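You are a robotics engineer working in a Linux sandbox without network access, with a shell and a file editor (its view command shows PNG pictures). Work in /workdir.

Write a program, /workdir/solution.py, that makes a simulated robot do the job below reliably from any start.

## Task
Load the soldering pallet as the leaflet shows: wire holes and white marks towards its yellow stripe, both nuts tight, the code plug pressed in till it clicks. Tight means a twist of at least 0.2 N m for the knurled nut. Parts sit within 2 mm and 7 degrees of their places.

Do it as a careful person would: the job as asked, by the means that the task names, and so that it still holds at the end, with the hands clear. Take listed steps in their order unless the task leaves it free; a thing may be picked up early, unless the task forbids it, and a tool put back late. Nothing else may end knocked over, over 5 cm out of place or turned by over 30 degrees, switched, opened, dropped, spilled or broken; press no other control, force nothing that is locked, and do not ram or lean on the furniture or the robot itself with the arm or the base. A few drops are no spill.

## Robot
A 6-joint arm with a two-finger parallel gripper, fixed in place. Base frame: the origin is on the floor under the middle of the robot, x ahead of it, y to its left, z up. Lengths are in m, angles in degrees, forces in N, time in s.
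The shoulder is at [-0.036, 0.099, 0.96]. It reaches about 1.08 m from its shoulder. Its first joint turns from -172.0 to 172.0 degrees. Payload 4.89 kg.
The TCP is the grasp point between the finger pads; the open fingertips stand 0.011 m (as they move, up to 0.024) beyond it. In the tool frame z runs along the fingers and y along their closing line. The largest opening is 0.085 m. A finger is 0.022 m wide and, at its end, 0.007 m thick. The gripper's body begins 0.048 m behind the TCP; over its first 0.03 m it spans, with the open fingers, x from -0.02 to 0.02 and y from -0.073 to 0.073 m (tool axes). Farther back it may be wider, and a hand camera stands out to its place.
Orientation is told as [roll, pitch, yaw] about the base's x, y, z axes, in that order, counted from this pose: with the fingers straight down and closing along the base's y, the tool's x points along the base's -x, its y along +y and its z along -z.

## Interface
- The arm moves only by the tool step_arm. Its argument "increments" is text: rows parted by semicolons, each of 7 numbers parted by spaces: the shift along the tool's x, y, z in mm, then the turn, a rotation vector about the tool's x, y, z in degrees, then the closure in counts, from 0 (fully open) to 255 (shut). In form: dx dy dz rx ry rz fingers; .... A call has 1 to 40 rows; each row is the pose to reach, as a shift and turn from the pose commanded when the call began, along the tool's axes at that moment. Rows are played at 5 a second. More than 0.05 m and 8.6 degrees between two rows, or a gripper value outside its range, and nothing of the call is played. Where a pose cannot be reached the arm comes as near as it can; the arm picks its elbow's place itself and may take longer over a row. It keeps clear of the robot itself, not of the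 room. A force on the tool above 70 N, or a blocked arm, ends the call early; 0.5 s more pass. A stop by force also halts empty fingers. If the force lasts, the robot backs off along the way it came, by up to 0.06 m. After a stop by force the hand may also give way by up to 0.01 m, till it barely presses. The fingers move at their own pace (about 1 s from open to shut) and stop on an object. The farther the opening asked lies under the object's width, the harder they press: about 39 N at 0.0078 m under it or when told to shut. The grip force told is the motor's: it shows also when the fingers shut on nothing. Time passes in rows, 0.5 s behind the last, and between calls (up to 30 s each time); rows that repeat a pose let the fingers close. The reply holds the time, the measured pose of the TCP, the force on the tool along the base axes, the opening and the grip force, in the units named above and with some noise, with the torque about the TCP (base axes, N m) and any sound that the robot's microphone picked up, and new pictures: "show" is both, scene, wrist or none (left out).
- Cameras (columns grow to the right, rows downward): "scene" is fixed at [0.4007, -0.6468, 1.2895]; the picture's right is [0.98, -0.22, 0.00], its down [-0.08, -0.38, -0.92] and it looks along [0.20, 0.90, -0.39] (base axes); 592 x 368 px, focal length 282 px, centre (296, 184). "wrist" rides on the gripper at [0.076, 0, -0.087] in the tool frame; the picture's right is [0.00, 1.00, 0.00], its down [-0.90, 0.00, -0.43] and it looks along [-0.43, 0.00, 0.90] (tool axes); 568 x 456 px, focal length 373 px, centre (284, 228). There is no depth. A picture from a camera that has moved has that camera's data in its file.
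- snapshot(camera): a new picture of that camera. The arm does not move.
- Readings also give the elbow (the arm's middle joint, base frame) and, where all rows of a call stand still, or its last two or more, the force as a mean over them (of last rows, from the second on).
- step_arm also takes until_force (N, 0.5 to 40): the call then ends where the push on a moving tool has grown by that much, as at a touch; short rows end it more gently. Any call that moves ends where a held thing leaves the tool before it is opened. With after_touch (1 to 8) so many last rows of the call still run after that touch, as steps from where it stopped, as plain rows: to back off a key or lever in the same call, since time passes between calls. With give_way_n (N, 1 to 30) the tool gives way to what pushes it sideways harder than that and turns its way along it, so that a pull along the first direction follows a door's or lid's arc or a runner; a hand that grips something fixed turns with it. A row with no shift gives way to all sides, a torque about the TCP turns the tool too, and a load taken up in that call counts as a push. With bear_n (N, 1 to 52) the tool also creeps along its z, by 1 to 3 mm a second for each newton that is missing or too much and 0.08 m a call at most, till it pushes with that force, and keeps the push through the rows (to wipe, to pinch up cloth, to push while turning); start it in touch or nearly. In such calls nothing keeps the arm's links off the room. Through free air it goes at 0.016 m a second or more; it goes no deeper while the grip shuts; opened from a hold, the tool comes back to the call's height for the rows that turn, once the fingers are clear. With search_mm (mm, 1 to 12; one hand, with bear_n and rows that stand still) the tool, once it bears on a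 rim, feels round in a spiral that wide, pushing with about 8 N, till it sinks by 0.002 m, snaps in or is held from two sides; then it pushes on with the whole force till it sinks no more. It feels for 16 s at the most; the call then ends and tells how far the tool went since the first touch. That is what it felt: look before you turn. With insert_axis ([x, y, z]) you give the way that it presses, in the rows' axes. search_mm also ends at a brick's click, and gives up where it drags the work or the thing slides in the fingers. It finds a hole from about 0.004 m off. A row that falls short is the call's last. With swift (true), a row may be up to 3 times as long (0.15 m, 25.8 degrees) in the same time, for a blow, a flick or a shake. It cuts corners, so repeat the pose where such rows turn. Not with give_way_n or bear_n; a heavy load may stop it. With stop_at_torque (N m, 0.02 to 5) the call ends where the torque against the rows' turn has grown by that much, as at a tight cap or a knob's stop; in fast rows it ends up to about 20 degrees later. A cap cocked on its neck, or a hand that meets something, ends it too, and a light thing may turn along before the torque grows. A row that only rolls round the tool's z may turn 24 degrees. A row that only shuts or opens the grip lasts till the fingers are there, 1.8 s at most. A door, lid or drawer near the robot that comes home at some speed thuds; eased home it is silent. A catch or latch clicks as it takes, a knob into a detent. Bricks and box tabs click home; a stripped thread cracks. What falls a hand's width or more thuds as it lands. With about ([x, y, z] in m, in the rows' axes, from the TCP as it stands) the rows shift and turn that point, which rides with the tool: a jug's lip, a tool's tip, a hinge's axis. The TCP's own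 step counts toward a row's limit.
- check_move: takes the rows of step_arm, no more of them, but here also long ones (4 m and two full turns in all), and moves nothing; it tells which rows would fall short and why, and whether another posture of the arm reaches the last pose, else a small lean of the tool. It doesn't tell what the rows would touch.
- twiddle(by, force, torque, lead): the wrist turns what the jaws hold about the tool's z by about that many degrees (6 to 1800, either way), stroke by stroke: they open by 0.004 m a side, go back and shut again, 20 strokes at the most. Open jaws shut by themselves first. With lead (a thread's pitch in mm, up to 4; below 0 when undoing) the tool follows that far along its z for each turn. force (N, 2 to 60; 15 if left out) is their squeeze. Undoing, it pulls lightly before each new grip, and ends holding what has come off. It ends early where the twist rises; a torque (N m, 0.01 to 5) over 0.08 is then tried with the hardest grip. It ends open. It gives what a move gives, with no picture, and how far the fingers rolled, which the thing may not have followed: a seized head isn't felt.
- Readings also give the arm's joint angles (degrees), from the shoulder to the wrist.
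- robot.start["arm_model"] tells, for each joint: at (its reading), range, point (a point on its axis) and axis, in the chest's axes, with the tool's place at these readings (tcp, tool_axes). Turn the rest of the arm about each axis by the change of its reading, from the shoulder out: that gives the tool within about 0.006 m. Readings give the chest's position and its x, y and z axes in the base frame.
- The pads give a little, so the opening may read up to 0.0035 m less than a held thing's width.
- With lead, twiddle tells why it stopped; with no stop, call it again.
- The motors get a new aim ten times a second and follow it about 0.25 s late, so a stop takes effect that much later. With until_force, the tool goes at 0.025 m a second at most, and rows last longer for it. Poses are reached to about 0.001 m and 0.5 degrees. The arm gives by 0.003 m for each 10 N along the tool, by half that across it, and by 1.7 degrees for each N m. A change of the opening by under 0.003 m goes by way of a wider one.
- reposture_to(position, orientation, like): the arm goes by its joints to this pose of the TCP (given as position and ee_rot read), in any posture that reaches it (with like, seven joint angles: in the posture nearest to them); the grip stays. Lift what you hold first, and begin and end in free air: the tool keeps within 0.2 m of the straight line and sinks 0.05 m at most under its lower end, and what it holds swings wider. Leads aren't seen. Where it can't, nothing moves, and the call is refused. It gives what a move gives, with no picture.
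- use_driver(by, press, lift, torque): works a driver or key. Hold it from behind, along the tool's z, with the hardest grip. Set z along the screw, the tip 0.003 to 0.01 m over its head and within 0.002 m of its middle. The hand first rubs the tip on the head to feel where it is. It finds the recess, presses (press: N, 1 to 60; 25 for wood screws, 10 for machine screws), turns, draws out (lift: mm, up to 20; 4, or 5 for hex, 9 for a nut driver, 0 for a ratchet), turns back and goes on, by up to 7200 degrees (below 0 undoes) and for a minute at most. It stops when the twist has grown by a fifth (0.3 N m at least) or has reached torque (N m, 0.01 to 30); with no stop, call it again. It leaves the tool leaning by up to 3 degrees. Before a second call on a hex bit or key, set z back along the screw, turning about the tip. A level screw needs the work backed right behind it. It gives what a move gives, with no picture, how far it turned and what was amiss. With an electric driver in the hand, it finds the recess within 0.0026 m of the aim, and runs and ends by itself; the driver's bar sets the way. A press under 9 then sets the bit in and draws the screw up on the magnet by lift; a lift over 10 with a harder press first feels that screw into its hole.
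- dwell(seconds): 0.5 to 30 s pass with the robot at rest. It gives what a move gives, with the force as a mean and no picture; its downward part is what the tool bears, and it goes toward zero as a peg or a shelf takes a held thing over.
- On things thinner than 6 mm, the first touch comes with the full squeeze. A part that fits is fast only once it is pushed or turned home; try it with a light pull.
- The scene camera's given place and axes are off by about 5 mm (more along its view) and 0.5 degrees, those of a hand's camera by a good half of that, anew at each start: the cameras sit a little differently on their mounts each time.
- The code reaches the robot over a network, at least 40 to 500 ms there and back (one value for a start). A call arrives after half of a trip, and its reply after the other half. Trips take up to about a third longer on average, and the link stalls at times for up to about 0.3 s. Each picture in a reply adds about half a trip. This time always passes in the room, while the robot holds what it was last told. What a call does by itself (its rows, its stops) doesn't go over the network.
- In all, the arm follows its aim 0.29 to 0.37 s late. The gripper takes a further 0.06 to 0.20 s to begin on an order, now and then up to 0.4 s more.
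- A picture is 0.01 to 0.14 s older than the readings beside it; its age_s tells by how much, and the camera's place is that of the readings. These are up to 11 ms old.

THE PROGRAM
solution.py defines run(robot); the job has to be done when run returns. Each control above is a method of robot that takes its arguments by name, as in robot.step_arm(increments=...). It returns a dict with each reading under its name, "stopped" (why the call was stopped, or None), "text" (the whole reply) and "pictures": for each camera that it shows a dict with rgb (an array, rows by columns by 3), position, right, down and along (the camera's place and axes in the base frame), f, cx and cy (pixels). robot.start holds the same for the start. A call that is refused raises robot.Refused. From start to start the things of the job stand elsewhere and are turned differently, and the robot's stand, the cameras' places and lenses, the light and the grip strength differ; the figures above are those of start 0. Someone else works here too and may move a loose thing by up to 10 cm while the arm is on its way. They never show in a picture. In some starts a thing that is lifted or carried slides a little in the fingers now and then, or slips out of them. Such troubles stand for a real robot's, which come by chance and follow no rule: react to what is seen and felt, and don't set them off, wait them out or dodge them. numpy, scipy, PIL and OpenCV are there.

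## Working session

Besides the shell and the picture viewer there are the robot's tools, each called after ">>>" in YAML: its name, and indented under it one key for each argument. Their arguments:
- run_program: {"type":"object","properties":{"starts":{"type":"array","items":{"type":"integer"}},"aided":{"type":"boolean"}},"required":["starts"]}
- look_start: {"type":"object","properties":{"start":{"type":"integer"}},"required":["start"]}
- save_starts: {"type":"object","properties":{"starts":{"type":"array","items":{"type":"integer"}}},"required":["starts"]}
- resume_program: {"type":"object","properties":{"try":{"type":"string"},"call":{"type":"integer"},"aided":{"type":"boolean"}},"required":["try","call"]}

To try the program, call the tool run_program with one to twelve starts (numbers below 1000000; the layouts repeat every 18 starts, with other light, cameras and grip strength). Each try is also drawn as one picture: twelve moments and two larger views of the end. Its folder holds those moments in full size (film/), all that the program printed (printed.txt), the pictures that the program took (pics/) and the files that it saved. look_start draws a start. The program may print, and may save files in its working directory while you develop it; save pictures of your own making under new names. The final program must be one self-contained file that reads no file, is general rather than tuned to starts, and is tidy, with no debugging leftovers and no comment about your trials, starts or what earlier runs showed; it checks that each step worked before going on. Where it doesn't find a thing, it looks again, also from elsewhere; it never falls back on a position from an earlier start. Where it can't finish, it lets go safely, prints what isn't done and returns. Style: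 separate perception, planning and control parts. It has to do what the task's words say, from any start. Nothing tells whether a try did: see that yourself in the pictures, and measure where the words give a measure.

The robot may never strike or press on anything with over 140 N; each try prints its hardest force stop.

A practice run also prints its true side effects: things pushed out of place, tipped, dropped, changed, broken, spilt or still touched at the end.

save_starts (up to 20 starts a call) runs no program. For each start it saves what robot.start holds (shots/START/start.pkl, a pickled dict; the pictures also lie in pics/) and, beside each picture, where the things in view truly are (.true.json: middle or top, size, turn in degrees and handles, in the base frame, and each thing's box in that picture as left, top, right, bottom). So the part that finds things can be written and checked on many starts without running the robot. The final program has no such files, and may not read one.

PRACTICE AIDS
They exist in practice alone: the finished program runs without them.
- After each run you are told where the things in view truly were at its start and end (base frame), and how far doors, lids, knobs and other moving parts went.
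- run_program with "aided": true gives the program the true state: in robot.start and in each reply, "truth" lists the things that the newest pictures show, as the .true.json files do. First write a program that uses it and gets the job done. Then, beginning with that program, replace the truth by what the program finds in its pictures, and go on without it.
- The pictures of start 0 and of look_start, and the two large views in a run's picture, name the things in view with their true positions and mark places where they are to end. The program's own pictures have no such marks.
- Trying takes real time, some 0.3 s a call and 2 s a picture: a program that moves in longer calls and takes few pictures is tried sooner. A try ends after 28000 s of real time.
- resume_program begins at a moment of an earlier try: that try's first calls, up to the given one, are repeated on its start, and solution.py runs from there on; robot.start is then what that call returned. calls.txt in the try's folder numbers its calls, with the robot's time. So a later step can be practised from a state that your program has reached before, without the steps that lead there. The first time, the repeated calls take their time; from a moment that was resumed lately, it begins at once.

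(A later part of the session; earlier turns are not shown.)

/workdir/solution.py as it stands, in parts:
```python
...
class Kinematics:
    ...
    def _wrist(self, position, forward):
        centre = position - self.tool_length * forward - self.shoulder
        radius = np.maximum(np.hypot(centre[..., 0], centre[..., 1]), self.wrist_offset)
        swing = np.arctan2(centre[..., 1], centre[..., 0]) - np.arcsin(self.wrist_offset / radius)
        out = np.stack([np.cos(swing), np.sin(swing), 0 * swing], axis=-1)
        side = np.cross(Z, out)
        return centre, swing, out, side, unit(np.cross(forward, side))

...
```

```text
truly, at the end (base frame, m): screw terminal middle [0.554, 0.507, 0.765], turned -90.0 degrees; cube relay middle [0.589, 0.435, 0.765], turned -90.0 degrees; relay board middle [0.575, 0.507, 0.772], turned -90.0 degrees; screw terminal middle [0.553, 0.434, 0.765], turned -90.0 degrees; cube relay middle [0.589, 0.506, 0.765], turned -90.0 degrees; relay board middle [0.575, 0.435, 0.772], turned -90.0 degrees; cube relay middle [0.589, 0.363, 0.765], turned -90.0 degrees; relay board middle [0.575, 0.363, 0.772], turned -90.0 degrees; clamp bar middle [0.57, 0.435, 0.778], turned -90.0 degrees; knurled nut middle [0.57, 0.559, 0.791], turned 3.0 degrees; knurled nut middle [0.569, 0.311, 0.791], turned 59.0 degrees; code plug middle [0.612, 0.313, 0.766], turned 146.0 degrees; soldering pallet middle [0.574, 0.435, 0.766], turned -90.0 degrees; small board rest middle [0.458, 0.423, 0.746], turned -88.0 degrees; flat parts block middle [0.525, 0.647, 0.744], turned -92.0 degrees; leaflet middle [0.819, 0.43, 0.873], turned -89.0 degrees
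truly, parts that move: blue mailer left back ear turns from 90 (shut) to 0 (open) degrees: 0 at the start, 0 to 0 on the way, 0 at the end; blue mailer left lid wing turns from 90 (shut) to 0 (open) degrees: 0 at the start, 0 to 0 on the way, 0 at the end; blue mailer left inner wall turns from 90 (shut) to 0 (open) degrees: 0 at the start, 0 to 0 on the way, 0 at the end; blue mailer left wall top turns from 90 (shut) to 0 (open) degrees: 0 at the start, 0 to 0 on the way, 0 at the end
The pallet is loaded.

start 120: the program ran to its end; ended at 1260 s after 623 calls; force stops 0; side effects: none; picture: runs/024_start120/film.png
truly, at the start (base frame, m): relay board middle [0.425, 0.375, 0.754], turned -89.0 degrees; relay board middle [0.426, 0.295, 0.754], turned 91.0 degrees; relay board middle [0.426, 0.215, 0.754], turned -89.0 degrees; clamp bar middle [0.444, 0.221, 0.761], turned -84.0 degrees; knurled nut middle [0.399, -0.042, 0.762], turned 26.0 degrees; knurled nut middle [0.464, 0.001, 0.746], turned 144.0 degrees; code plug middle [0.495, 0.17, 0.757], turned 143.0 degrees; clamp parts block middle [0.518, 0.071, 0.747], turned -89.0 degrees; soldering pallet middle [0.575, 0.285, 0.766], turned -90.0 degrees; leaflet middle [0.783, 0.251, 0.873], turned -91.0 degrees; small board rest middle [0.426, 0.295, 0.746], turned -89.0 degrees; board case middle [0.655, -0.09, 0.748], turned -6.0 degrees; plug carton middle [0.387, -0.073, 0.748], turned -77.0 degrees; blue mailer left inner wall middle [0.485, -0.127, 0.741], turned to 0.0 degrees (shut 90.0, open 0.0); blue mailer left wall top middle [0.485, -0.159, 0.741], turned to 0.0 degrees (shut 90.0, open 0.0)
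truly, at the end (base frame, m): screw terminal middle [0.554, 0.357, 0.765], turned -90.0 degrees; cube relay middle [0.59, 0.357, 0.765], turned -90.0 degrees; relay board middle [0.575, 0.357, 0.772], turned -90.0 degrees; screw terminal middle [0.554, 0.285, 0.765], turned -90.0 degrees; cube relay middle [0.59, 0.285, 0.765], turned -90.0 degrees; relay board middle [0.576, 0.213, 0.772], turned -90.0 degrees; screw terminal middle [0.554, 0.213, 0.765], turned -90.0 degrees; cube relay middle [0.59, 0.213, 0.765], turned -90.0 degrees; relay board middle [0.575, 0.285, 0.772], turned -90.0 degrees; clamp bar middle [0.571, 0.285, 0.778], turned -90.0 degrees; knurled nut middle [0.57, 0.161, 0.791], turned 60.0 degrees; knurled nut middle [0.57, 0.409, 0.791], turned 8.0 degrees; code plug middle [0.613, 0.163, 0.766], turned 105.0 degrees; soldering pallet middle [0.575, 0.285, 0.766], turned -90.0 degrees; small board rest middle [0.426, 0.295, 0.746], turned -89.0 degrees; leaflet middle [0.783, 0.251, 0.873], turned -91.0 degrees
truly, parts that move: blue mailer left inner wall turns from 90 (shut) to 0 (open) degrees: 0 at the start, 0 to 0 on the way, 0 at the end; blue mailer left wall top turns from 90 (shut) to 0 (open) degrees: 0 at the start, 0 to 0 on the way, 0 at the end; blue mailer left outer wall turns from 90 (shut) to 0 (open) degrees: -0 at the start, -0 to -0 on the way, -0 at the end; blue mailer left front ear turns from 90 (shut) to 0 (open) degrees: -0 at the start, -0 to -0 on the way, -0 at the end; blue mailer left back ear turns from 90 (shut) to 0 (open) degrees: 0 at the start, 0 to 0 on the way, 0 at the end; blue mailer left lid wing turns from 90 (shut) to 0 (open) degrees: 0 at the start, 0 to 0 on the way, 0 at the end; blue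 mailer front wall turns from 90 (shut) to 0 (open) degrees: 0 at the start, 0 to 0 on the way, 0 at the end; blue mailer back wall turns from 90 (shut) to 0 (open) degrees: -0 at the start, -0 to -0 on the way, -0 at the end
Setback: the knurled nut has slipped out of the fingers.
The pallet is loaded.

start 122: the program ran to its end; ended at 1401 s after 625 calls; force stops 0; side effects: none; picture: runs/024_start122/film.png
truly, at the start (base frame, m): relay board middle [0.55, 0.377, 0.754], turned -90.0 degrees; relay board middle [0.55, 0.297, 0.754], turned 90.0 degrees; relay board middle [0.551, 0.217, 0.754], turned -90.0 degrees; clamp bar middle [0.727, -0.007, 0.746], turned -1.0 degrees; knurled nut middle [0.572, 0.119, 0.761], turned 53.0 degrees; knurled nut middle [0.747, 0.106, 0.761], turned -56.0 degrees; code plug middle [0.464, 0.195, 0.757], turned 28.0 degrees; clamp parts block middle [0.612, 0.074, 0.747], turned -88.0 degrees; blue mailer left inner wall middle [0.585, -0.127, 0.741], turned to 0.0 degrees (shut 90.0, open 0.0); plug carton middle [0.492, -0.075, 0.748], turned -85.0 degrees; blue mailer left wall top middle [0.585, -0.159, 0.741], turned to 0.0 degrees (shut 90.0, open 0.0); board case middle [0.755, -0.09, 0.748], turned -6.0 degrees; blue mailer left outer wall middle [0.585, -0.192, 0.741], turned to -0.0 degrees (shut 90.0, open 0.0); blue mailer left back ear middle [0.67, -0.2, 0.741], turned to 0.0 degrees (shut 90.0, open 0.0); blue mailer left front ear middle [0.5, -0.2, 0.741], turned to -0.0 degrees (shut 90.0, open 0.0); blue mailer left lid wing middle [0.756, -0.211, 0.741], turned to 0.0 degrees (shut 90.0, open 0.0)
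truly, at the end (base frame, m): screw terminal middle [0.654, 0.285, 0.765], turned -90.0 degrees; cube relay middle [0.69, 0.357, 0.765], turned -90.0 degrees; relay board middle [0.675, 0.285, 0.772], turned -90.0 degrees; screw terminal middle [0.654, 0.213, 0.765], turned -90.0 degrees; cube relay middle [0.69, 0.285, 0.765], turned -90.0 degrees; relay board middle [0.675, 0.357, 0.772], turned -90.0 degrees; screw terminal middle [0.654, 0.357, 0.765], turned -90.0 degrees; cube relay middle [0.69, 0.213, 0.765], turned -90.0 degrees; relay board middle [0.675, 0.213, 0.772], turned -90.0 degrees; clamp bar middle [0.67, 0.284, 0.778], turned 90.0 degrees; knurled nut middle [0.669, 0.161, 0.791], turned -37.0 degrees; code plug middle [0.712, 0.163, 0.767], turned -7.0 degrees; soldering pallet middle [0.675, 0.285, 0.766], turned -90.0 degrees; small board rest middle [0.55, 0.297, 0.746], turned -90.0 degrees; leaflet middle [0.895, 0.236, 0.873], turned -92.0 degrees; flat parts block middle [0.61, 0.506, 0.744], turned -88.0 degrees
truly, parts that move: blue mailer left inner wall turns from 90 (shut) to 0 (open) degrees: 0 at the start, 0 to 0 on the way, 0 at the end; blue mailer left wall top turns from 90 (shut) to 0 (open) degrees: 0 at the start, 0 to 0 on the way, 0 at the end; blue mailer left outer wall turns from 90 (shut) to 0 (open) degrees: -0 at the start, -0 to -0 on the way, -0 at the end; blue mailer left back ear turns from 90 (shut) to 0 (open) degrees: 0 at the start, 0 to 0 on the way, 0 at the end; blue mailer left front ear turns from 90 (shut) to 0 (open) degrees: -0 at the start, -0 to -0 on the way, -0 at the end; blue mailer left lid wing turns from 90 (shut) to 0 (open) degrees: 0 at the start, 0 to 0 on the way, 0 at the end
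The pallet is loaded.

start 123: the program ran to its end; ended at 4420 s after 1991 calls; force stops 0; side effects: none; picture: runs/024_start123/film.png
truly, at the start (base frame, m): cube relay middle [0.462, 0.5, 0.751], turned 33.0 degrees; relay board middle [0.534, 0.417, 0.754], turned -80.0 degrees; screw terminal middle [0.528, 0.479, 0.751], turned -157.0 degrees; cube relay middle [0.636, 0.503, 0.748], turned 31.0 degrees; relay board middle [0.548, 0.339, 0.754], turned 100.0 degrees; relay board middle [0.568, 0.217, 0.752], turned 101.0 degrees; clamp bar middle [0.666, 0.122, 0.761], turned -6.0 degrees; small board rest middle [0.548, 0.339, 0.746], turned -80.0 degrees; flat parts block middle [0.606, 0.571, 0.744], turned -91.0 degrees; soldering pallet middle [0.675, 0.335, 0.766], turned -90.0 degrees
truly, at the end (base frame, m): relay board middle [0.67, 0.313, 0.772], turned -48.0 degrees; cube relay middle [0.69, 0.263, 0.765], turned -90.0 degrees; relay board middle [0.675, 0.263, 0.772], turned -90.0 degrees; clamp bar middle [0.666, 0.122, 0.761], turned -6.0 degrees; knurled nut middle [0.584, 0.21, 0.746], turned -65.0 degrees; code plug middle [0.791, 0.195, 0.757], turned -26.0 degrees; leaflet middle [0.983, -0.205, 0.873], turned -90.0 degrees; blue mailer tuck flap middle [0.836, -0.265, 0.741], turned to -0.0 degrees (shut 90.0, open 0.0); blue mailer lid middle [0.755, -0.265, 0.741], turned to -0.0 degrees (shut 90.0, open 0.0); blue mailer left lid wing middle [0.756, -0.161, 0.741], turned to 0.0 degrees (shut 90.0, open 0.0); blue mailer right lid wing middle [0.756, -0.369, 0.741], turned to 0.0 degrees (shut 90.0, open 0.0); blue mailer back wall middle [0.671, -0.265, 0.741], turned to -0.0 degrees (shut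 90.0, open 0.0); blue mailer left back ear middle [0.67, -0.15, 0.741], turned to 0.0 degrees (shut 90.0, open 0.0); board case middle [0.755, -0.04, 0.748], turned -6.0 degrees; blue mailer right back ear middle [0.67, -0.38, 0.741], turned to 0.0 degrees (shut 90.0, open 0.0); blue mailer middle [0.585, -0.265, 0.741], turned -90.0 degrees
truly, parts that move: blue mailer left inner wall turns from 90 (shut) to 0 (open) degrees: 0 at the start, 0 to 0 on the way, 0 at the end; blue mailer left wall top turns from 90 (shut) to 0 (open) degrees: 0 at the start, 0 to 0 on the way, 0 at the end; blue mailer left outer wall turns from 90 (shut) to 0 (open) degrees: -0 at the start, -0 to -0 on the way, -0 at the end; blue mailer left front ear turns from 90 (shut) to 0 (open) degrees: -0 at the start, -0 to -0 on the way, -0 at the end; blue mailer left back ear turns from 90 (shut) to 0 (open) degrees: 0 at the start, 0 to 0 on the way, 0 at the end; blue mailer left lid wing turns from 90 (shut) to 0 (open) degrees: 0 at the start, 0 to 0 on the way, 0 at the end; blue mailer back wall turns from 90 (shut) to 0 (open) degrees: -0 at the start, -0 to -0 on the way, -0 at the end; blue mailer front wall turns from 90 (shut) to 0 (open) degrees: 0 at the start, 0 to 0 on the way, 0 at the end
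Setback: the board has slipped out of the fingers.
Setback: the board has slipped out of the fingers.
Setback: the board is not where it was thought to be.
Setback: the board is not where it was thought to be.
Setback: the board is not where it was thought to be.
Setback: the board is not where it was thought to be.
Setback: the board is not where it was thought to be.
Setback: the board is not where it was thought to be.
Setback: the board is not where it was thought to be.
Setback: the board is not where it was thought to be.
Setback: the board is not where it was thought to be.
Setback: the board is not where it was thought to be.
Setback: the board is not where it was thought to be.
Setback: the board is not where it was thought to be.
Setback: the board is not where it was thought to be.
Setback: the board is not where it was thought to be.
Setback: the board is not where it was thought to be.
Setback: the board is not where it was thought to be.
Setback: the board is not where it was thought to be.
Setback: the board is not where it was thought to be.
Setback: no board was found.
Setback: the board is not where it was thought to be.
Setback: the relay is not where it was thought to be.
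Setback: the relay is not where it was thought to be.
Setback: the relay is not where it was thought to be.
Setback: the relay is not where it was thought to be.
Setback: the relay is not where it was thought to be.
Setback: the relay is not where it was thought to be.
Setback: the relay is not where it was thought to be.
Setback: the relay is not where it was thought to be.
Setback: the relay is not where it was thought to be.
Setback: the relay is not where it was thought to be.
Setback: the relay is not where it was thought to be.
Setback: the relay is not where it was thought to be.
Setback: the relay is not where it was thought to be.
Setback: the relay is not where it was thought to be.
Setback: the relay is not where it was thought to be.
Setback: the relay is not where it was thought to be.
Setback: the relay is not where it was thought to be.
Setback: the relay is not where it was thought to be.
Setback: the relay is not where it was thought to be.
Setback: the relay is not where it was thought to be.
Setback: the relay is not where it was thought to be.
Not done: a relay is not in its place; a board is not in its place; a clamp bar is not in its place; a knurled nut is not in its place; a knurled nut is not in its place; a code plug is not in its place.

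start 125: the program ran to its end; ended at 1332 s after 675 calls; force stops 0; side effects: none; picture: runs/024_start125/film.png
truly, at the start (base frame, m): screw terminal middle [0.516, 0.583, 0.751], turned 88.0 degrees; cube relay middle [0.708, 0.593, 0.748], turned -12.0 degrees; relay board middle [0.601, 0.511, 0.754], turned -95.0 degrees; screw terminal middle [0.523, 0.665, 0.751], turned -17.0 degrees; relay board middle [0.594, 0.431, 0.754], turned 85.0 degrees; screw terminal middle [0.84, 0.42, 0.751], turned 12.0 degrees; cube relay middle [0.819, 0.584, 0.751], turned -1.0 degrees; relay board middle [0.587, 0.352, 0.754], turned -95.0 degrees; clamp bar middle [0.567, 0.123, 0.761], turned -87.0 degrees; knurled nut middle [0.595, 0.317, 0.749], turned -173.0 degrees; knurled nut middle [0.516, 0.409, 0.746], turned 71.0 degrees; code plug middle [0.728, 0.049, 0.757], turned 94.0 degrees; small board rest middle [0.594, 0.431, 0.746], turned -95.0 degrees; clamp parts block middle [0.674, 0.218, 0.747], turned -93.0 degrees; soldering pallet middle [0.725, 0.435, 0.766], turned -90.0 degrees
truly, at the end (base frame, m): cube relay middle [0.74, 0.435, 0.765], turned -90.0 degrees; relay board middle [0.726, 0.435, 0.772], turned -90.0 degrees; screw terminal middle [0.704, 0.507, 0.765], turned -90.0 degrees; cube relay middle [0.74, 0.507, 0.765], turned -90.0 degrees; relay board middle [0.725, 0.508, 0.772], turned -90.0 degrees; screw terminal middle [0.704, 0.363, 0.765], turned -90.0 degrees; cube relay middle [0.74, 0.364, 0.765], turned -90.0 degrees; relay board middle [0.725, 0.363, 0.772], turned -90.0 degrees; clamp bar middle [0.721, 0.435, 0.778], turned 90.0 degrees; knurled nut middle [0.72, 0.559, 0.791], turned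 -75.0 degrees; knurled nut middle [0.72, 0.311, 0.791], turned 28.0 degrees; code plug middle [0.763, 0.313, 0.766], turned 65.0 degrees; soldering pallet middle [0.725, 0.435, 0.766], turned -90.0 degrees; small board rest middle [0.594, 0.431, 0.746], turned -95.0 degrees; flat parts block middle [0.655, 0.657, 0.744], turned -90.0 degrees; leaflet middle [1.005, 0.455, 0.873], turned -88.0 degrees
truly, parts that move: blue mailer left inner wall turns from 90 (shut) to 0 (open) degrees: 0 at the start, 0 to 0 on the way, 0 at the end; blue mailer left wall top turns from 90 (shut) to 0 (open) degrees: 0 at the start, 0 to 0 on the way, -0 at the end; blue mailer left outer wall turns from 90 (shut) to 0 (open) degrees: -0 at the start, -0 to -0 on the way, -0 at the end; blue mailer left back ear turns from 90 (shut) to 0 (open) degrees: 0 at the start, 0 to 0 on the way, 0 at the end; blue mailer left front ear turns from 90 (shut) to 0 (open) degrees: -0 at the start, -0 to -0 on the way, 0 at the end; blue mailer left lid wing turns from 90 (shut) to 0 (open) degrees: 0 at the start, 0 to 0 on the way, 0 at the end
Setback: the clamp bar has slipped out of the fingers.
Setback: the fingers didn't close on the knurled nut as they should.
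The pallet is loaded.
```

```bash
cd /workdir; cp solution.py dev/solution_024.py; cp -r dev/src dev/src_v6; ls runs/024_start108/film; python3 - <<'E'
import cv2,glob,numpy as np,os
ims=[]
for s in (108,109,110,129,114,115,134,117,120,122,123,125):
    fs=sorted(glob.glob('runs/024_start%d/pics/*_wrist.png'%s),key=lambda f:int(os.path.basename(f).split('_')[0]))
    im=cv2.imread(fs[-2]); im=cv2.resize(im[:380],None,fx=.8,fy=.8,interpolation=cv2.INTER_AREA); cv2.putText(im,str(s),(5,22),0,.8,(0,255,255),2); ims.append(im)
cv2.imwrite('view/a.png',np.vstack([np.hstack(ims[i:i+4]) for i in (0,4,8)]))
E
```

```text
00_0s.png
01_46s.png
02_109s.png
03_167s.png
04_241s.png
05_335s.png
06_470s.png
07_650s.png
08_894s.png
09_1047s.png
10_1222s.png
11_1360s.png
```

View /workdir/view/a.png

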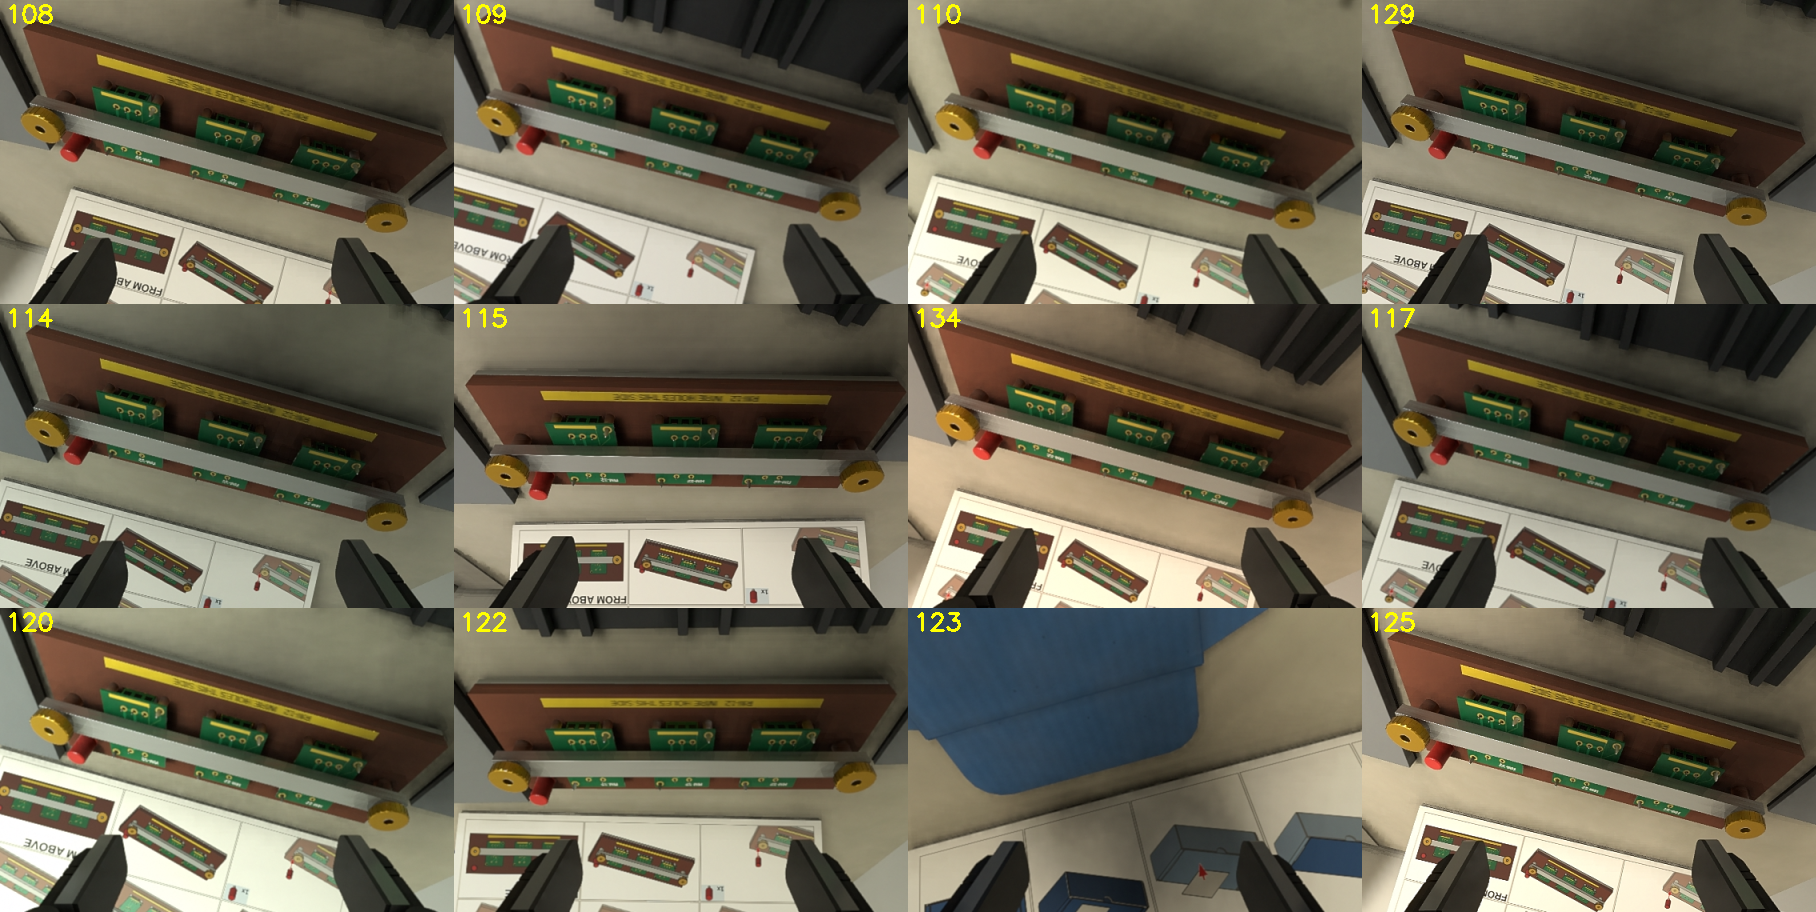

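View /workdir/runs/024_start123/film.png

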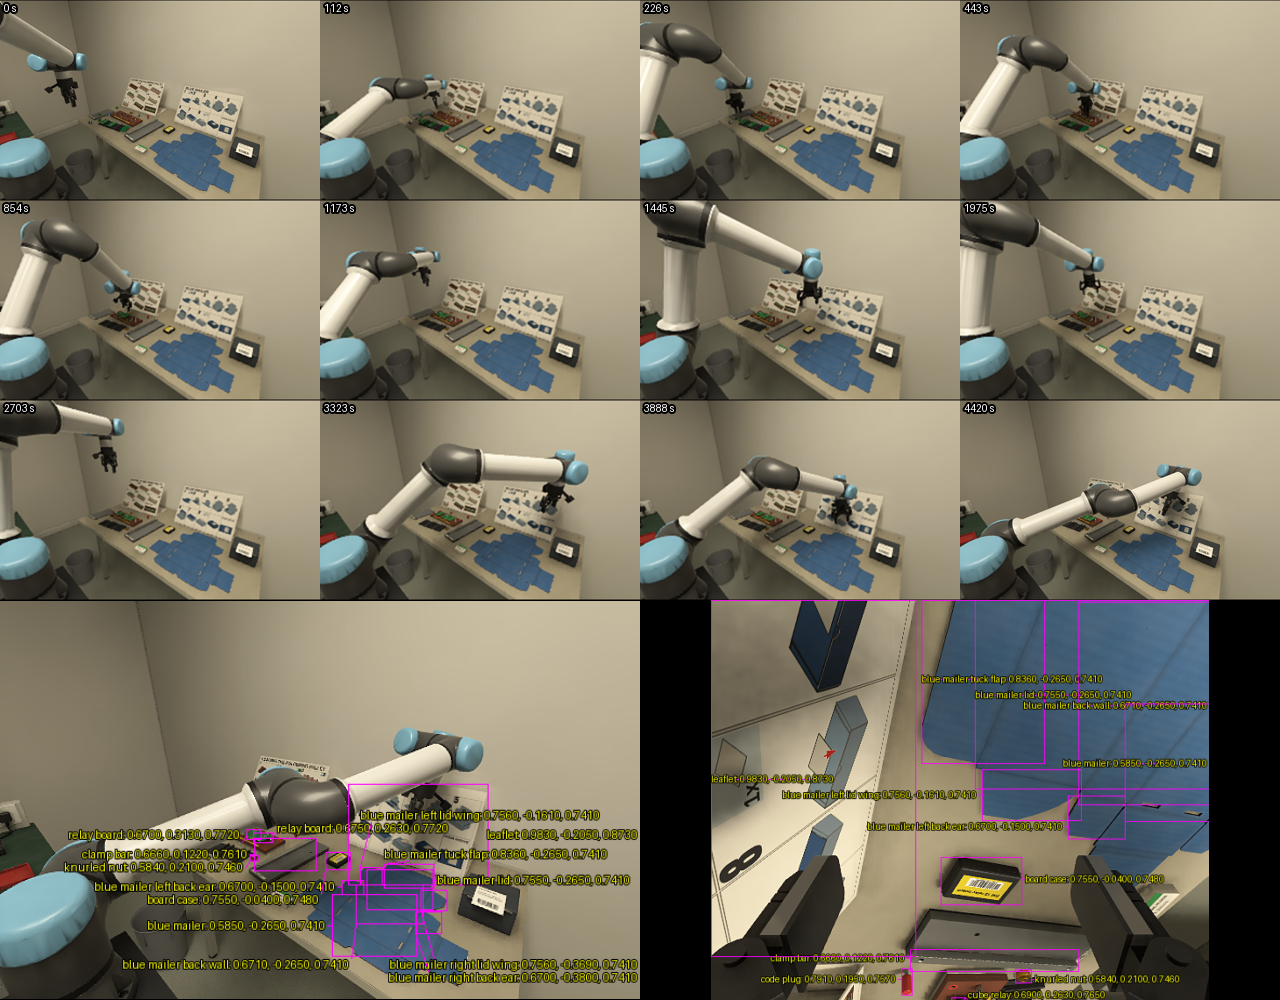

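```bash
cd /workdir/dev; sed -n '/^SIGNS/,/^class Surface/p' src/30_survey.py; sed -n '/^def search/,$p' src/25_fit.py; sed -n '/^def best_fits/,/^def search/p' src/25_fit.py | head -30
```

```text
SIGNS = {BAR: Sign(("metal",), (0.012, 0.025), (0.272, 0.016), 0.01, 2),
         BOARD: Sign(("green", "gold"), (0.014, 0.003), (0.046, 0.064), 0.008, 10),
         NUT: Sign(("gold",), (0.01, 0.024), (0.02, 0.02), 0.012),
         TERMINAL: Sign(("green",), (0.012,), (0.014, 0.014), 0.014),
         RELAY: Sign(("blue", "near blue"), (0.012,), (0.016, 0.016), 0.014),
         PLUG: Sign(("red",), (0.022,), (0.012, 0.012), 0.014)}


def unexplained(shape, chart, known, anywhere):
    """The cells where a part's colour isn't due to a known thing.

    With `anywhere`, only the leaflets and the parts of the same kind count."""
    def explains(thing, prism):
        if prism.paint not in SIGNS[shape].paints or prism.sphere[1] < 7 * MM:
            return prism.paint == "sheet"
        return thing.shape is shape or not (anywhere or thing.shape is BOARD and prism.flat)

    return 1 - chart.footprint([apply(thing.pose, prism.corners) for thing in known
                                for prism in thing.shape.prisms if explains(thing, prism)], 4 * MM)


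def likely_places(shape, chart, area, count, known, anywhere):
    """Rough poses of the patches that look most like a part."""
    sign, places = SIGNS[shape], []
    for height in sign.heights:
        layer = chart.layer(sign.paints, height) * area
        if shape is BOARD:
            bars = chart.footprint([thing.corners for thing in known if thing.shape is BAR], 6 * MM)
            layer = np.where(bars, cv2.morphologyEx(layer, cv2.MORPH_CLOSE, np.ones((15, 15))), layer)
        if sign.size[0] < 0.03 and not anywhere:
            large = piece_areas(layer > 0.45) * chart.CELL ** 2 > 1400 * MM ** 2
            layer *= ~ndimage.binary_dilation(large, iterations=3)
        places += [shifted(T, height * Z)
                   for T in chart.patches(layer, sign.size, sign.rim, sign.step, count)]
    return places


def find_parts(shape, chart, count, known, decoys=(), anywhere=False):
    """Up to `count` parts of one kind that are neither known already nor known to be decoys."""
    sign, area, found = SIGNS[shape], unexplained(shape, chart, known, anywhere), []

    def apart(point, things, by):
        return all(np.linalg.norm(point - thing.centre) > by for thing in things if thing.shape is shape)

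    for T in likely_places(shape, chart, area, count + 2, known, anywhere):
        point, views = T[:3, 3], best_views(chart.views, T[:3, 3], 9 if shape is BAR else 4)
        if views and apart(point, found, min(sign.size[1], 0.03)):
            rough = T @ pose(position=-shape.middle)
            fit = search(shape, rough, views, near(known, point, shape.radius + 0.03))[0]
            found.append(Thing(shape, fit.pose, fit.merit))
    kept = []
    for thing in sorted(found, key=lambda thing: -thing.merit):
        if (thing.merit > 0.8 and chart.at(area, thing.centre) and apart(thing.centre, decoys, 6 * MM)
                and apart(thing.centre, known + kept, 0.7 * min(sign.size))):
            kept.append(thing)
    return kept[:count]


class Surface:
def search(shape, rough, views, screens):
    """The fits of a shape that lies anyhow close to a rough pose, the likeliest first.

    For a board or the bar, the rough pose also tells along which line the x axis lies."""
    point, centring = apply(rough, shape.middle), pose(position=-shape.middle)
    guesses, tumbled = [rough], Rotation.random(150, 0).as_matrix()
    resting = [resting_turns(shape, up) for up in shape.rests]
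    if shape in (BOARD, BAR):
        across = unit(np.cross(Z, rough[:3, 0]))
        level = np.column_stack([rough[:3, 0], across, np.cross(rough[:3, 0], across)])
        ways = level @ turn(Z, np.array([0.0] if shape is BAR else [0.0, 180.0]))
        tumbled = np.concatenate([way @ turn(X, np.arange(15.0, 360, 30)) for way in ways])
        resting = [ways @ turn(X, np.degrees(np.arctan2(up[1], up[2]))) for up in shape.rests]
        guesses += list(pose(np.concatenate(resting), point) @ centring)
    for turns in resting + [tumbled]:
        seeds, scores = climb(shape, pose(turns, point) @ centring, views, 5 * MM, 0, rounds=5, tries=8)
        free = turns is tumbled
        seeds = best_apart(shape, seeds, scores, 8 if free else 2)
        guesses += list(climb(shape, seeds, views, 3 * MM, 15, freedom=ANYHOW if free else ON_A_FACE)[0])
    fits = rank(shape, guesses, views, screens)
    seeds, scores = climb(shape, look_alikes(shape, fits[0].pose), views, 1.5 * MM, 0, rounds=5)
    fits += rank(shape, seeds[np.argsort(-scores)[:4]], views, screens)
    fits = rank(shape, best_apart(shape, np.array([fit.pose for fit in fits]),
                                  np.array([fit.merit for fit in fits]), 4), views, screens)
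    if shape.radius > 0.1:
        slides = pose(position=np.arange(-28, 29, 4)[:, None] * MM * X)
        fits[0] = rank(shape, fits[0].pose @ slides, views, screens)[0]
    return fits
```

```bash
cd /workdir; cmp solution.py dev/solution_024.py && echo same; wc -l solution.py; ls runs | tail -20; ls dev
```

```text
same
2634 solution.py
019_start32
019_start35
019_start57
019_start79
020_start94
021_start85
022_start116
022_start124
024_start108
024_start109
024_start110
024_start114
024_start115
024_start117
024_start120
024_start122
024_start123
024_start125
024_start129
024_start134
base.py
build.sh
collect.py
cstat.py
debug.py
exp1.py
exp2.py
exp3.py
fault.py
ids.py
inslog.py
lib.py
lint.py
mkresume.py
mock.py
montage.py
nutlog.py
pk.py
resume.py
runs.py
solution_024.py
src
src_v1
src_v2
src_v3
src_v4
src_v5
src_v6
sub.py
t_adjust.py
t_cal.py
t_chart.py
t_dbg.py
t_dbg2.py
t_dbg3.py
t_drop.py
t_ev.py
t_furn.py
t_hand.py
t_hem.py
t_hem2.py
t_parts.py
t_plan.py
t_refind.py
t_survey.py
tmp.py
tri.py
```

```bash
cd /workdir; wc -l dev/src/*; cat runs/024_start123/printed.txt | head -80; ls runs/024_start123; ls runs/024_start123/pics | wc -l; cat dev/build.sh
```

```text
   104 dev/src/00_head.py
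   224 dev/src/10_shapes.py
   113 dev/src/12_things.py
    51 dev/src/15_hand.py
   157 dev/src/20_view.py
   266 dev/src/25_fit.py
   220 dev/src/30_survey.py
   199 dev/src/35_scene.py
   198 dev/src/40_kin.py
   344 dev/src/50_grip.py
   100 dev/src/60_arm.py
   366 dev/src/70_skills.py
   292 dev/src/80_job.py
  2634 total
Setback: the board has slipped out of the fingers.
Setback: the board has slipped out of the fingers.
Setback: the board is not where it was thought to be.
Setback: the board is not where it was thought to be.
Setback: the board is not where it was thought to be.
Setback: the board is not where it was thought to be.
Setback: the board is not where it was thought to be.
Setback: the board is not where it was thought to be.
Setback: the board is not where it was thought to be.
Setback: the board is not where it was thought to be.
Setback: the board is not where it was thought to be.
Setback: the board is not where it was thought to be.
Setback: the board is not where it was thought to be.
Setback: the board is not where it was thought to be.
Setback: the board is not where it was thought to be.
Setback: the board is not where it was thought to be.
Setback: the board is not where it was thought to be.
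Setback: the board is not where it was thought to be.
Setback: the board is not where it was thought to be.
Setback: the board is not where it was thought to be.
Setback: no board was found.
Setback: the board is not where it was thought to be.
Setback: the relay is not where it was thought to be.
Setback: the relay is not where it was thought to be.
Setback: the relay is not where it was thought to be.
Setback: the relay is not where it was thought to be.
Setback: the relay is not where it was thought to be.
Setback: the relay is not where it was thought to be.
Setback: the relay is not where it was thought to be.
Setback: the relay is not where it was thought to be.
Setback: the relay is not where it was thought to be.
Setback: the relay is not where it was thought to be.
Setback: the relay is not where it was thought to be.
Setback: the relay is not where it was thought to be.
Setback: the relay is not where it was thought to be.
Setback: the relay is not where it was thought to be.
Setback: the relay is not where it was thought to be.
Setback: the relay is not where it was thought to be.
Setback: the relay is not where it was thought to be.
Setback: the relay is not where it was thought to be.
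Setback: the relay is not where it was thought to be.
Setback: the relay is not where it was thought to be.
Setback: the relay is not where it was thought to be.
Not done: a relay is not in its place; a board is not in its place; a clamp bar is not in its place; a knurled nut is not in its place; a knurled nut is not in its place; a code plug is not in its place.
calls.txt
film
film.png
pics
printed.txt
solution.py
1788
#!/bin/bash
cd /workdir; cat dev/src/*.py "$@" > solution.py; python3 -c "import ast;ast.parse(open('solution.py').read())"
```

```bash
cd /workdir; cat dev/src/00*; cat dev/src/80*
```

```text
"""Loads the soldering pallet: terminals, relays, boards, clamp bar, nuts and code plug.

The file has five parts: geometry and the shapes of the things, perception, planning,
control, and the job that ties them together. Lengths are in metres unless a name or a
comment says millimetres, angles are in degrees, and a pose is a 4 x 4 matrix.
"""
from contextlib import suppress
from dataclasses import dataclass, field, replace
from functools import cached_property, lru_cache, partial
from itertools import islice, product

import cv2
import numpy as np
from scipy import ndimage
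from scipy.linalg import block_diag
from scipy.spatial.transform import Rotation

# ======================================================================================
# Geometry
# ======================================================================================

MM = 0.001
X, Y, Z = np.eye(3)


def unit(v):
    v = np.asarray(v, float)
    return v / np.maximum(np.linalg.norm(v, axis=-1, keepdims=True), 1e-12)


def pose(rotation=np.eye(3), position=(0.0, 0.0, 0.0)):
    """One pose, or a stack of them."""
    rotation, position = np.asarray(rotation, float), np.asarray(position, float)
    result = np.zeros(np.broadcast_shapes(rotation.shape[:-2], position.shape[:-1]) + (4, 4))
    result[..., :3, :3], result[..., :3, 3], result[..., 3, 3] = rotation, position, 1.0
    return result


def inverse(T):
    back = np.swapaxes(T[..., :3, :3], -1, -2)
    return pose(back, -(back @ T[..., :3, 3:])[..., 0])


def apply(T, points):
    """Points (n, 3) under one pose or a stack of poses; a single point under one pose."""
    points = np.asarray(points, float)
    if points.ndim == 1:
        return T[..., :3, :3] @ points + T[..., :3, 3]
    return points @ np.swapaxes(T[..., :3, :3], -1, -2) + T[..., None, :3, 3]


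def turn(axis, degrees):
    """Rotation matrix about an axis; a stack of them for several angles."""
    return Rotation.from_rotvec(np.radians(degrees)[..., None] * unit(axis)).as_matrix()


def turn_onto(a, b):
    """The smallest rotation that takes direction a to direction b."""
    axis = np.cross(a, b)
    if np.linalg.norm(axis) < 1e-9:
        axis = np.cross(a, X if abs(unit(a)[0]) < 0.9 else Y)
    return turn(axis, angle(a, b))


def shifted(T, by):
    return pose(T[..., :3, :3], T[..., :3, 3] + by)


def turned(T, rotation, about):
    return pose(rotation @ T[:3, :3], about + rotation @ (T[:3, 3] - about))


def angle(a, b):
    return np.degrees(np.arccos(np.clip(np.sum(unit(a) * unit(b), axis=-1), -1, 1)))


def turn_between(A, B):
    trace = np.sum(A[..., :3, :3] * B[..., :3, :3], axis=(-1, -2))
    return np.degrees(np.arccos(np.clip((trace - 1) / 2, -1, 1)))


def distance(A, B):
    return np.linalg.norm(A[..., :3, 3] - B[..., :3, 3], axis=-1)


def blend(A, B, share):
    """The poses that lie so far along the straight way from A to B."""
    share = np.asarray(share, float)[..., None]
    spin = Rotation.from_matrix(B[:3, :3] @ A[:3, :3].T).as_rotvec()
    return pose(Rotation.from_rotvec(share * spin).as_matrix() @ A[:3, :3],
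                A[:3, 3] + share * (B[:3, 3] - A[:3, 3]))


def nudged(T, change):
    """T shifted by change[:3] and turned about its own origin by change[3:] (radians)."""
    return pose(Rotation.from_rotvec(change[..., 3:]).as_matrix() @ T[..., :3, :3],
                T[..., :3, 3] + change[..., :3])


def looking(heading, slant):
    """The direction that leans by `slant` from straight down, towards that heading."""
    return turn(Z, float(heading)) @ turn(Y, -float(slant)) @ -Z


# ======================================================================================
# The job
# ======================================================================================

# The pallet is inspected after each stage, before the next one covers it.
STAGES = (TERMINAL_PLACES + RELAY_PLACES, BOARD_PLACES, (BAR_PLACE,), NUT_PLACES, (PLUG_PLACE,))
PALLET_VIEWS = ((0, 5), (90, 35), (0, 45), (-90, 35), (180, 15))    # headings and slants


class Job:
    """Goes through the leaflet's steps, and starts a step anew when it goes wrong."""

    def __init__(self, robot):
        self.scene = Scene()
        self.worker = Worker(robot, self.scene)
        self.sweeps = 0
        self.focus = None           # where the hand last worked
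        self.uninspected = set()    # places that were worked at after their last inspection

    # ---- Looking the table over

    def find_pallet(self):
        """Looks from high up till the pallet is seen. Gives the view that shows it."""
        worker, scene, shape = self.worker, self.scene, self.scene.pallet_shape()
        targets = [(0.6, 0.33), (0.6, 0.5), (0.6, 0.1), (0.5, 0.3), (0.6, -0.15), (0.7, 0.35)]
        for x, y in ([scene.pallet.pose[:2, 3]] if scene.pallet else []) + targets:
            view = worker.look(np.array([x, y, TABLE]), [unit([0.35, 0, -1])], 0.52)
            if not view:
                continue
            if not scene.pallet:
                worker.camera.balance(view.rgb)
            fit = find_standing(shape, Chart([view], (x - 0.35, y - 0.5), (x + 0.45, y + 0.55)))
            if fit and fit.score > 0.9:
                scene.pallet = scene.pallet or Thing(PALLET, fit.pose)
                scene.move_pallet(fit.pose)
                return view
        raise Setback("the pallet wasn't found")

    def view_pallet(self, angles):
        target, views = self.scene.pallet.pose[:3, 3] + 0.02 * Z, []
        for heading, slant in angles:
            ways = [looking(heading + aside, slant) for aside in (0, 15, -15)]
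            views.append(self.worker.look(target, ways, 0.24, costs=[0, 60, 60]))
        if not any(views):
            raise Setback("the pallet can't be looked at")
        return [view for view in views if view]

    def measure_pallet(self, views):
        """Fits the pallet to views from all sides; that also shows how the camera is mounted."""
        scene, views = self.scene, views + self.view_pallet(PALLET_VIEWS)
        seeds = climb(PALLET, scene.pallet.pose[None], views, 3 * MM, 5, freedom=LEVEL)[0]
        scene.move_pallet(refine(PALLET, seeds[0], views, STANDING, reaches=(12, 8, 5, 3, 2),
                                 calibrate=True).pose)

    def sweep(self, offsets, middle):
        """Views of the table around a point; each sweep looks from other directions."""
        aside, views = (0.0, 0.4, -0.4)[self.sweeps % 3], []
        self.sweeps += 1
        for offset in offsets:
            target = np.r_[middle[:2] + offset, TABLE]
            ahead = 0.1 if target[0] < self.scene.pallet.pose[0, 3] else 0.33
            ways = unit([[ahead, aside, -1], [ahead + 0.25, aside / 2, -1]])
            views.append(self.worker.look(target, ways, 0.36, above=10, costs=[0, 60]))
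        return [view for view in views if view]

    def sweep_table(self):
        rows = np.linspace(0.27, -0.37, 5) if self.sweeps else np.linspace(0.22, -0.32, 4)
        offsets = [(-0.13, y) for y in rows] + [(0.05, y) for y in rows[::-1]]
        return self.sweep(offsets, self.scene.pallet.pose[:3, 3])

    def sweep_around(self, point):
        return self.sweep([(-0.05, 0.07), (-0.05, -0.07), (0.05, -0.07), (0.05, 0.07)], point)

    def begin(self):
        """Finds the pallet, the leaflets behind it, and the things on the table."""
        arm, scene = self.worker.arm, self.scene
        arm.slide(shifted(arm.aim, max(TABLE + 0.36 - arm.aim[2, 3], 0) * Z), 0.04)
        overview = self.find_pallet()
        self.focus = middle = scene.pallet.pose[:3, 3]
        scene.leaflets = [find_leaflet([overview], middle)]
        views = self.sweep_table()
        self.measure_pallet(views + [overview])
        scene.leaflets = [find_leaflet(views + [overview], middle - y * Y) for y in (0, 0.5)]
        scene.take_stock(views)
        if any(scene.missing(shape) for shape in SIGNS):
            scene.take_stock(views + self.sweep_table(), anywhere=True)

    def examine(self, part):
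        """Measures a part from close by."""
        worker, scene = self.worker, self.scene
        self.focus = part.centre
        views = worker.look_around(part, 3)
        fit, lead = identify(part, views, scene.screens(part))
        for _ in range(3):
            if not fit or lead > 0.1:
                break
            part.pose = fit.pose
            views = worker.look_around(part, 1, views, slant=45)
            fit, lead = identify(part, views, scene.screens(part))
        if not fit:
            scene.discard(part)
            raise Setback(f"the {part.shape.name} is not where it was thought to be")
        part.pose, part.merit = fit.pose, max(part.merit, fit.merit)

    def inspect(self, places):
        """Looks at the pallet from three sides. Parts that don't sit right count as loose again."""
        scene, views = self.scene, self.view_pallet(PALLET_VIEWS[1:4])
        self.worker.follow_pallet(views)
        for place in places:
            part = scene.loaded[place]
            fit = seen_in_place(place, scene.pallet, views, scene.screens(part))
            scene.unload(place)
            if fit:
                part.pose = fit.pose
                scene.load(place, part)
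            self.uninspected.discard(place)

    # ---- Loading

    def next_part(self, place):
        """A loose part for the place: one that lies there already, else the least covered."""
        scene = self.scene
        for part in scene.parts(place.shape):
            if self.worker.planner.failures_at(part) >= 3 and part.doubtful:
                scene.discard(part)
        for _ in range(3):
            if scene.parts(place.shape):
                there = scene.lying_in(place)
                return min(scene.parts(place.shape), key=lambda part: (
                    part not in there, len(scene.lying_on(part)), -part.merit))
            scene.take_stock(self.sweep_table(), anywhere=True)
            scene.decoys.clear()
        raise Setback(f"no {place.shape.name} was found")

    def plan_aside(self, part):
        others = self.scene.without(part)
        return self.worker.planner.aside(part, others, self.scene.table.free_surfaces(others))

    def move_aside(self, part, plan):
        self.worker.pick_up(part, plan)
        part = self.worker.set_down(plan.end, plan.end_play)
        self.focus = part.centre
        return part

    def make_room(self, part, others):
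        """Sets aside the first of the other parts that can be gripped."""
        for other in others:
            self.examine(other)
            plan = self.plan_aside(other)
            if plan:
                self.move_aside(other, plan)
                return
        raise Setback(f"the fingers can't get at the {part.shape.name}")

    def put_in(self, part, place, plan):
        """Takes a part to its place, and looks whether it sits there."""
        worker, scene = self.worker, self.scene
        worker.pick_up(part, plan)
        self.focus = place.on(scene.pallet)[:3, 3]
        self.uninspected.add(place)
        part = worker.fit(place)
        scene.load(place, part)
        if not part.fast and not seen_in_place(place, scene.pallet, [worker.view()], scene.screens(part)):
            self.inspect([place])

    def load(self, place):
        """Brings a part into its place, setting it down between if it lies awkwardly."""
        worker, scene = self.worker, self.scene
        part = self.next_part(place)
        for moves in range(6):
            self.examine(part)
            for some in scene.open_places(part.shape):
                if some.takes(part.pose, scene.pallet):
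                    scene.load(some, part)
                    return
            in_the_way = [other for other in scene.lying_on(part) + scene.lying_in(place)
                          if other is not part]
            if in_the_way:
                self.make_room(part, in_the_way)
                continue
            plan = worker.planner.direct(part, place, scene.pallet, scene.without(part))
            detour = self.plan_aside(part) if not plan or plan.cost > 3 else None
            if detour and (not plan or detour.cost + 1 + moves < plan.cost):
                part = self.move_aside(part, detour)
            elif plan:
                self.put_in(part, place, plan)
                return
            else:
                self.make_room(part, scene.beside(part))
        raise Setback(f"the {place.shape.name} can't be brought into its place")

    def tighten_nuts(self):
        """Tightens one nut, then the other, and then the first once more."""
        worker, scene = self.worker, self.scene
        self.uninspected.update(NUT_PLACES)
        for place in NUT_PLACES:
            if scene.height_over(place) > 2.5 * MM:
                worker.reach_nut(scene.loaded[place])
                worker.run_down(scene.loaded[place], place.on(scene.pallet))
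                worker.rise()
        for place in (NUT_PLACES[1], *NUT_PLACES):
            self.focus = scene.loaded[place].centre
            worker.tighten(scene.loaded[place], place.on(scene.pallet))
        for place in NUT_PLACES:
            scene.loaded[place].fast = True

    def press_plug(self):
        """Presses a plug home that stands in its socket and has not clicked yet."""
        plug = self.scene.loaded[PLUG_PLACE]
        self.uninspected.add(PLUG_PLACE)
        self.focus = plug.centre
        plug.fast = self.worker.press_home(plug, PLUG_PLACE.on(self.scene.pallet))
        if not plug.fast:
            raise Setback("the plug doesn't click")

    # ---- Going on after a setback

    def free_hand(self):
        """Takes the hand up, and sets down what it holds."""
        worker, scene = self.worker, self.scene
        if worker.held and not worker.holding():
            self.focus, worker.held = worker.arm.pose[:3, 3], None
        if not worker.held:
            return worker.rise()
        worker.lift()
        part, grip, plan = worker.carried(), inverse(worker.held.pose), worker.plan
        up = min(part.shape.rests, key=lambda up: angle(up, -grip[:3, 2]))
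        berth = worker.planner.berth(part, grip, plan.width, up, scene.things,
                                     scene.table.free_surfaces(scene.things))
        self.focus = worker.set_down(*(berth or (plan.start, plan.play))).centre

    def recover(self):
        """Frees the hand, and looks what has changed."""
        scene = self.scene
        self.free_hand()
        if scene.table:
            self.worker.follow_pallet([self.find_pallet()] + self.view_pallet(PALLET_VIEWS[1:2]))
            scene.take_stock(self.sweep_around(self.focus))
            self.uninspected.update(scene.exposed_near(self.focus))

    def next_step(self):
        """The first step that is still to be done, or None."""
        loaded = self.scene.loaded
        if not self.scene.table:
            return self.begin
        for places in STAGES:
            for place in places:
                if place not in loaded:
                    return partial(self.load, place)
            if self.uninspected.intersection(places):
                return partial(self.inspect, self.uninspected.intersection(places))
            if any(place.shape.round and not loaded[place].fast for place in places):
                return self.tighten_nuts if places is NUT_PLACES else self.press_plug
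        return None

    def work(self):
        """Takes step after step, till the job is done or many steps have not brought it on."""
        fewest_left, idle_steps, failed = np.inf, 0, False
        while idle_steps < 24:
            try:
                if failed:
                    self.recover()
                step = self.next_step()
                if not step:
                    return
                step()
                failed = False
            except Exception as trouble:    # also one that isn't foreseen calls for a fresh look
                print(f"Setback: {trouble}.")
                failed = True
            left = len(self.left_to_do())
            fewest_left, idle_steps = min(left, fewest_left), 0 if left < fewest_left else idle_steps + 1

    def left_to_do(self):
        loaded = self.scene.loaded
        left = [f"a {place.shape.name} is not in its place" for place in PLACES if place not in loaded]
        left += ["a nut is not tight" if part.shape is NUT else "the plug has not clicked"
                 for part in loaded.values() if part.shape.round and not part.fast]
        return left

    def run(self):
        self.work()
        for _ in range(2):
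            with suppress(Exception):
                self.free_hand()
                break
        left = self.left_to_do()
        print(f"Not done: {'; '.join(left)}." if left else "The pallet is loaded.")


def run(robot):
    Job(robot).run()
```

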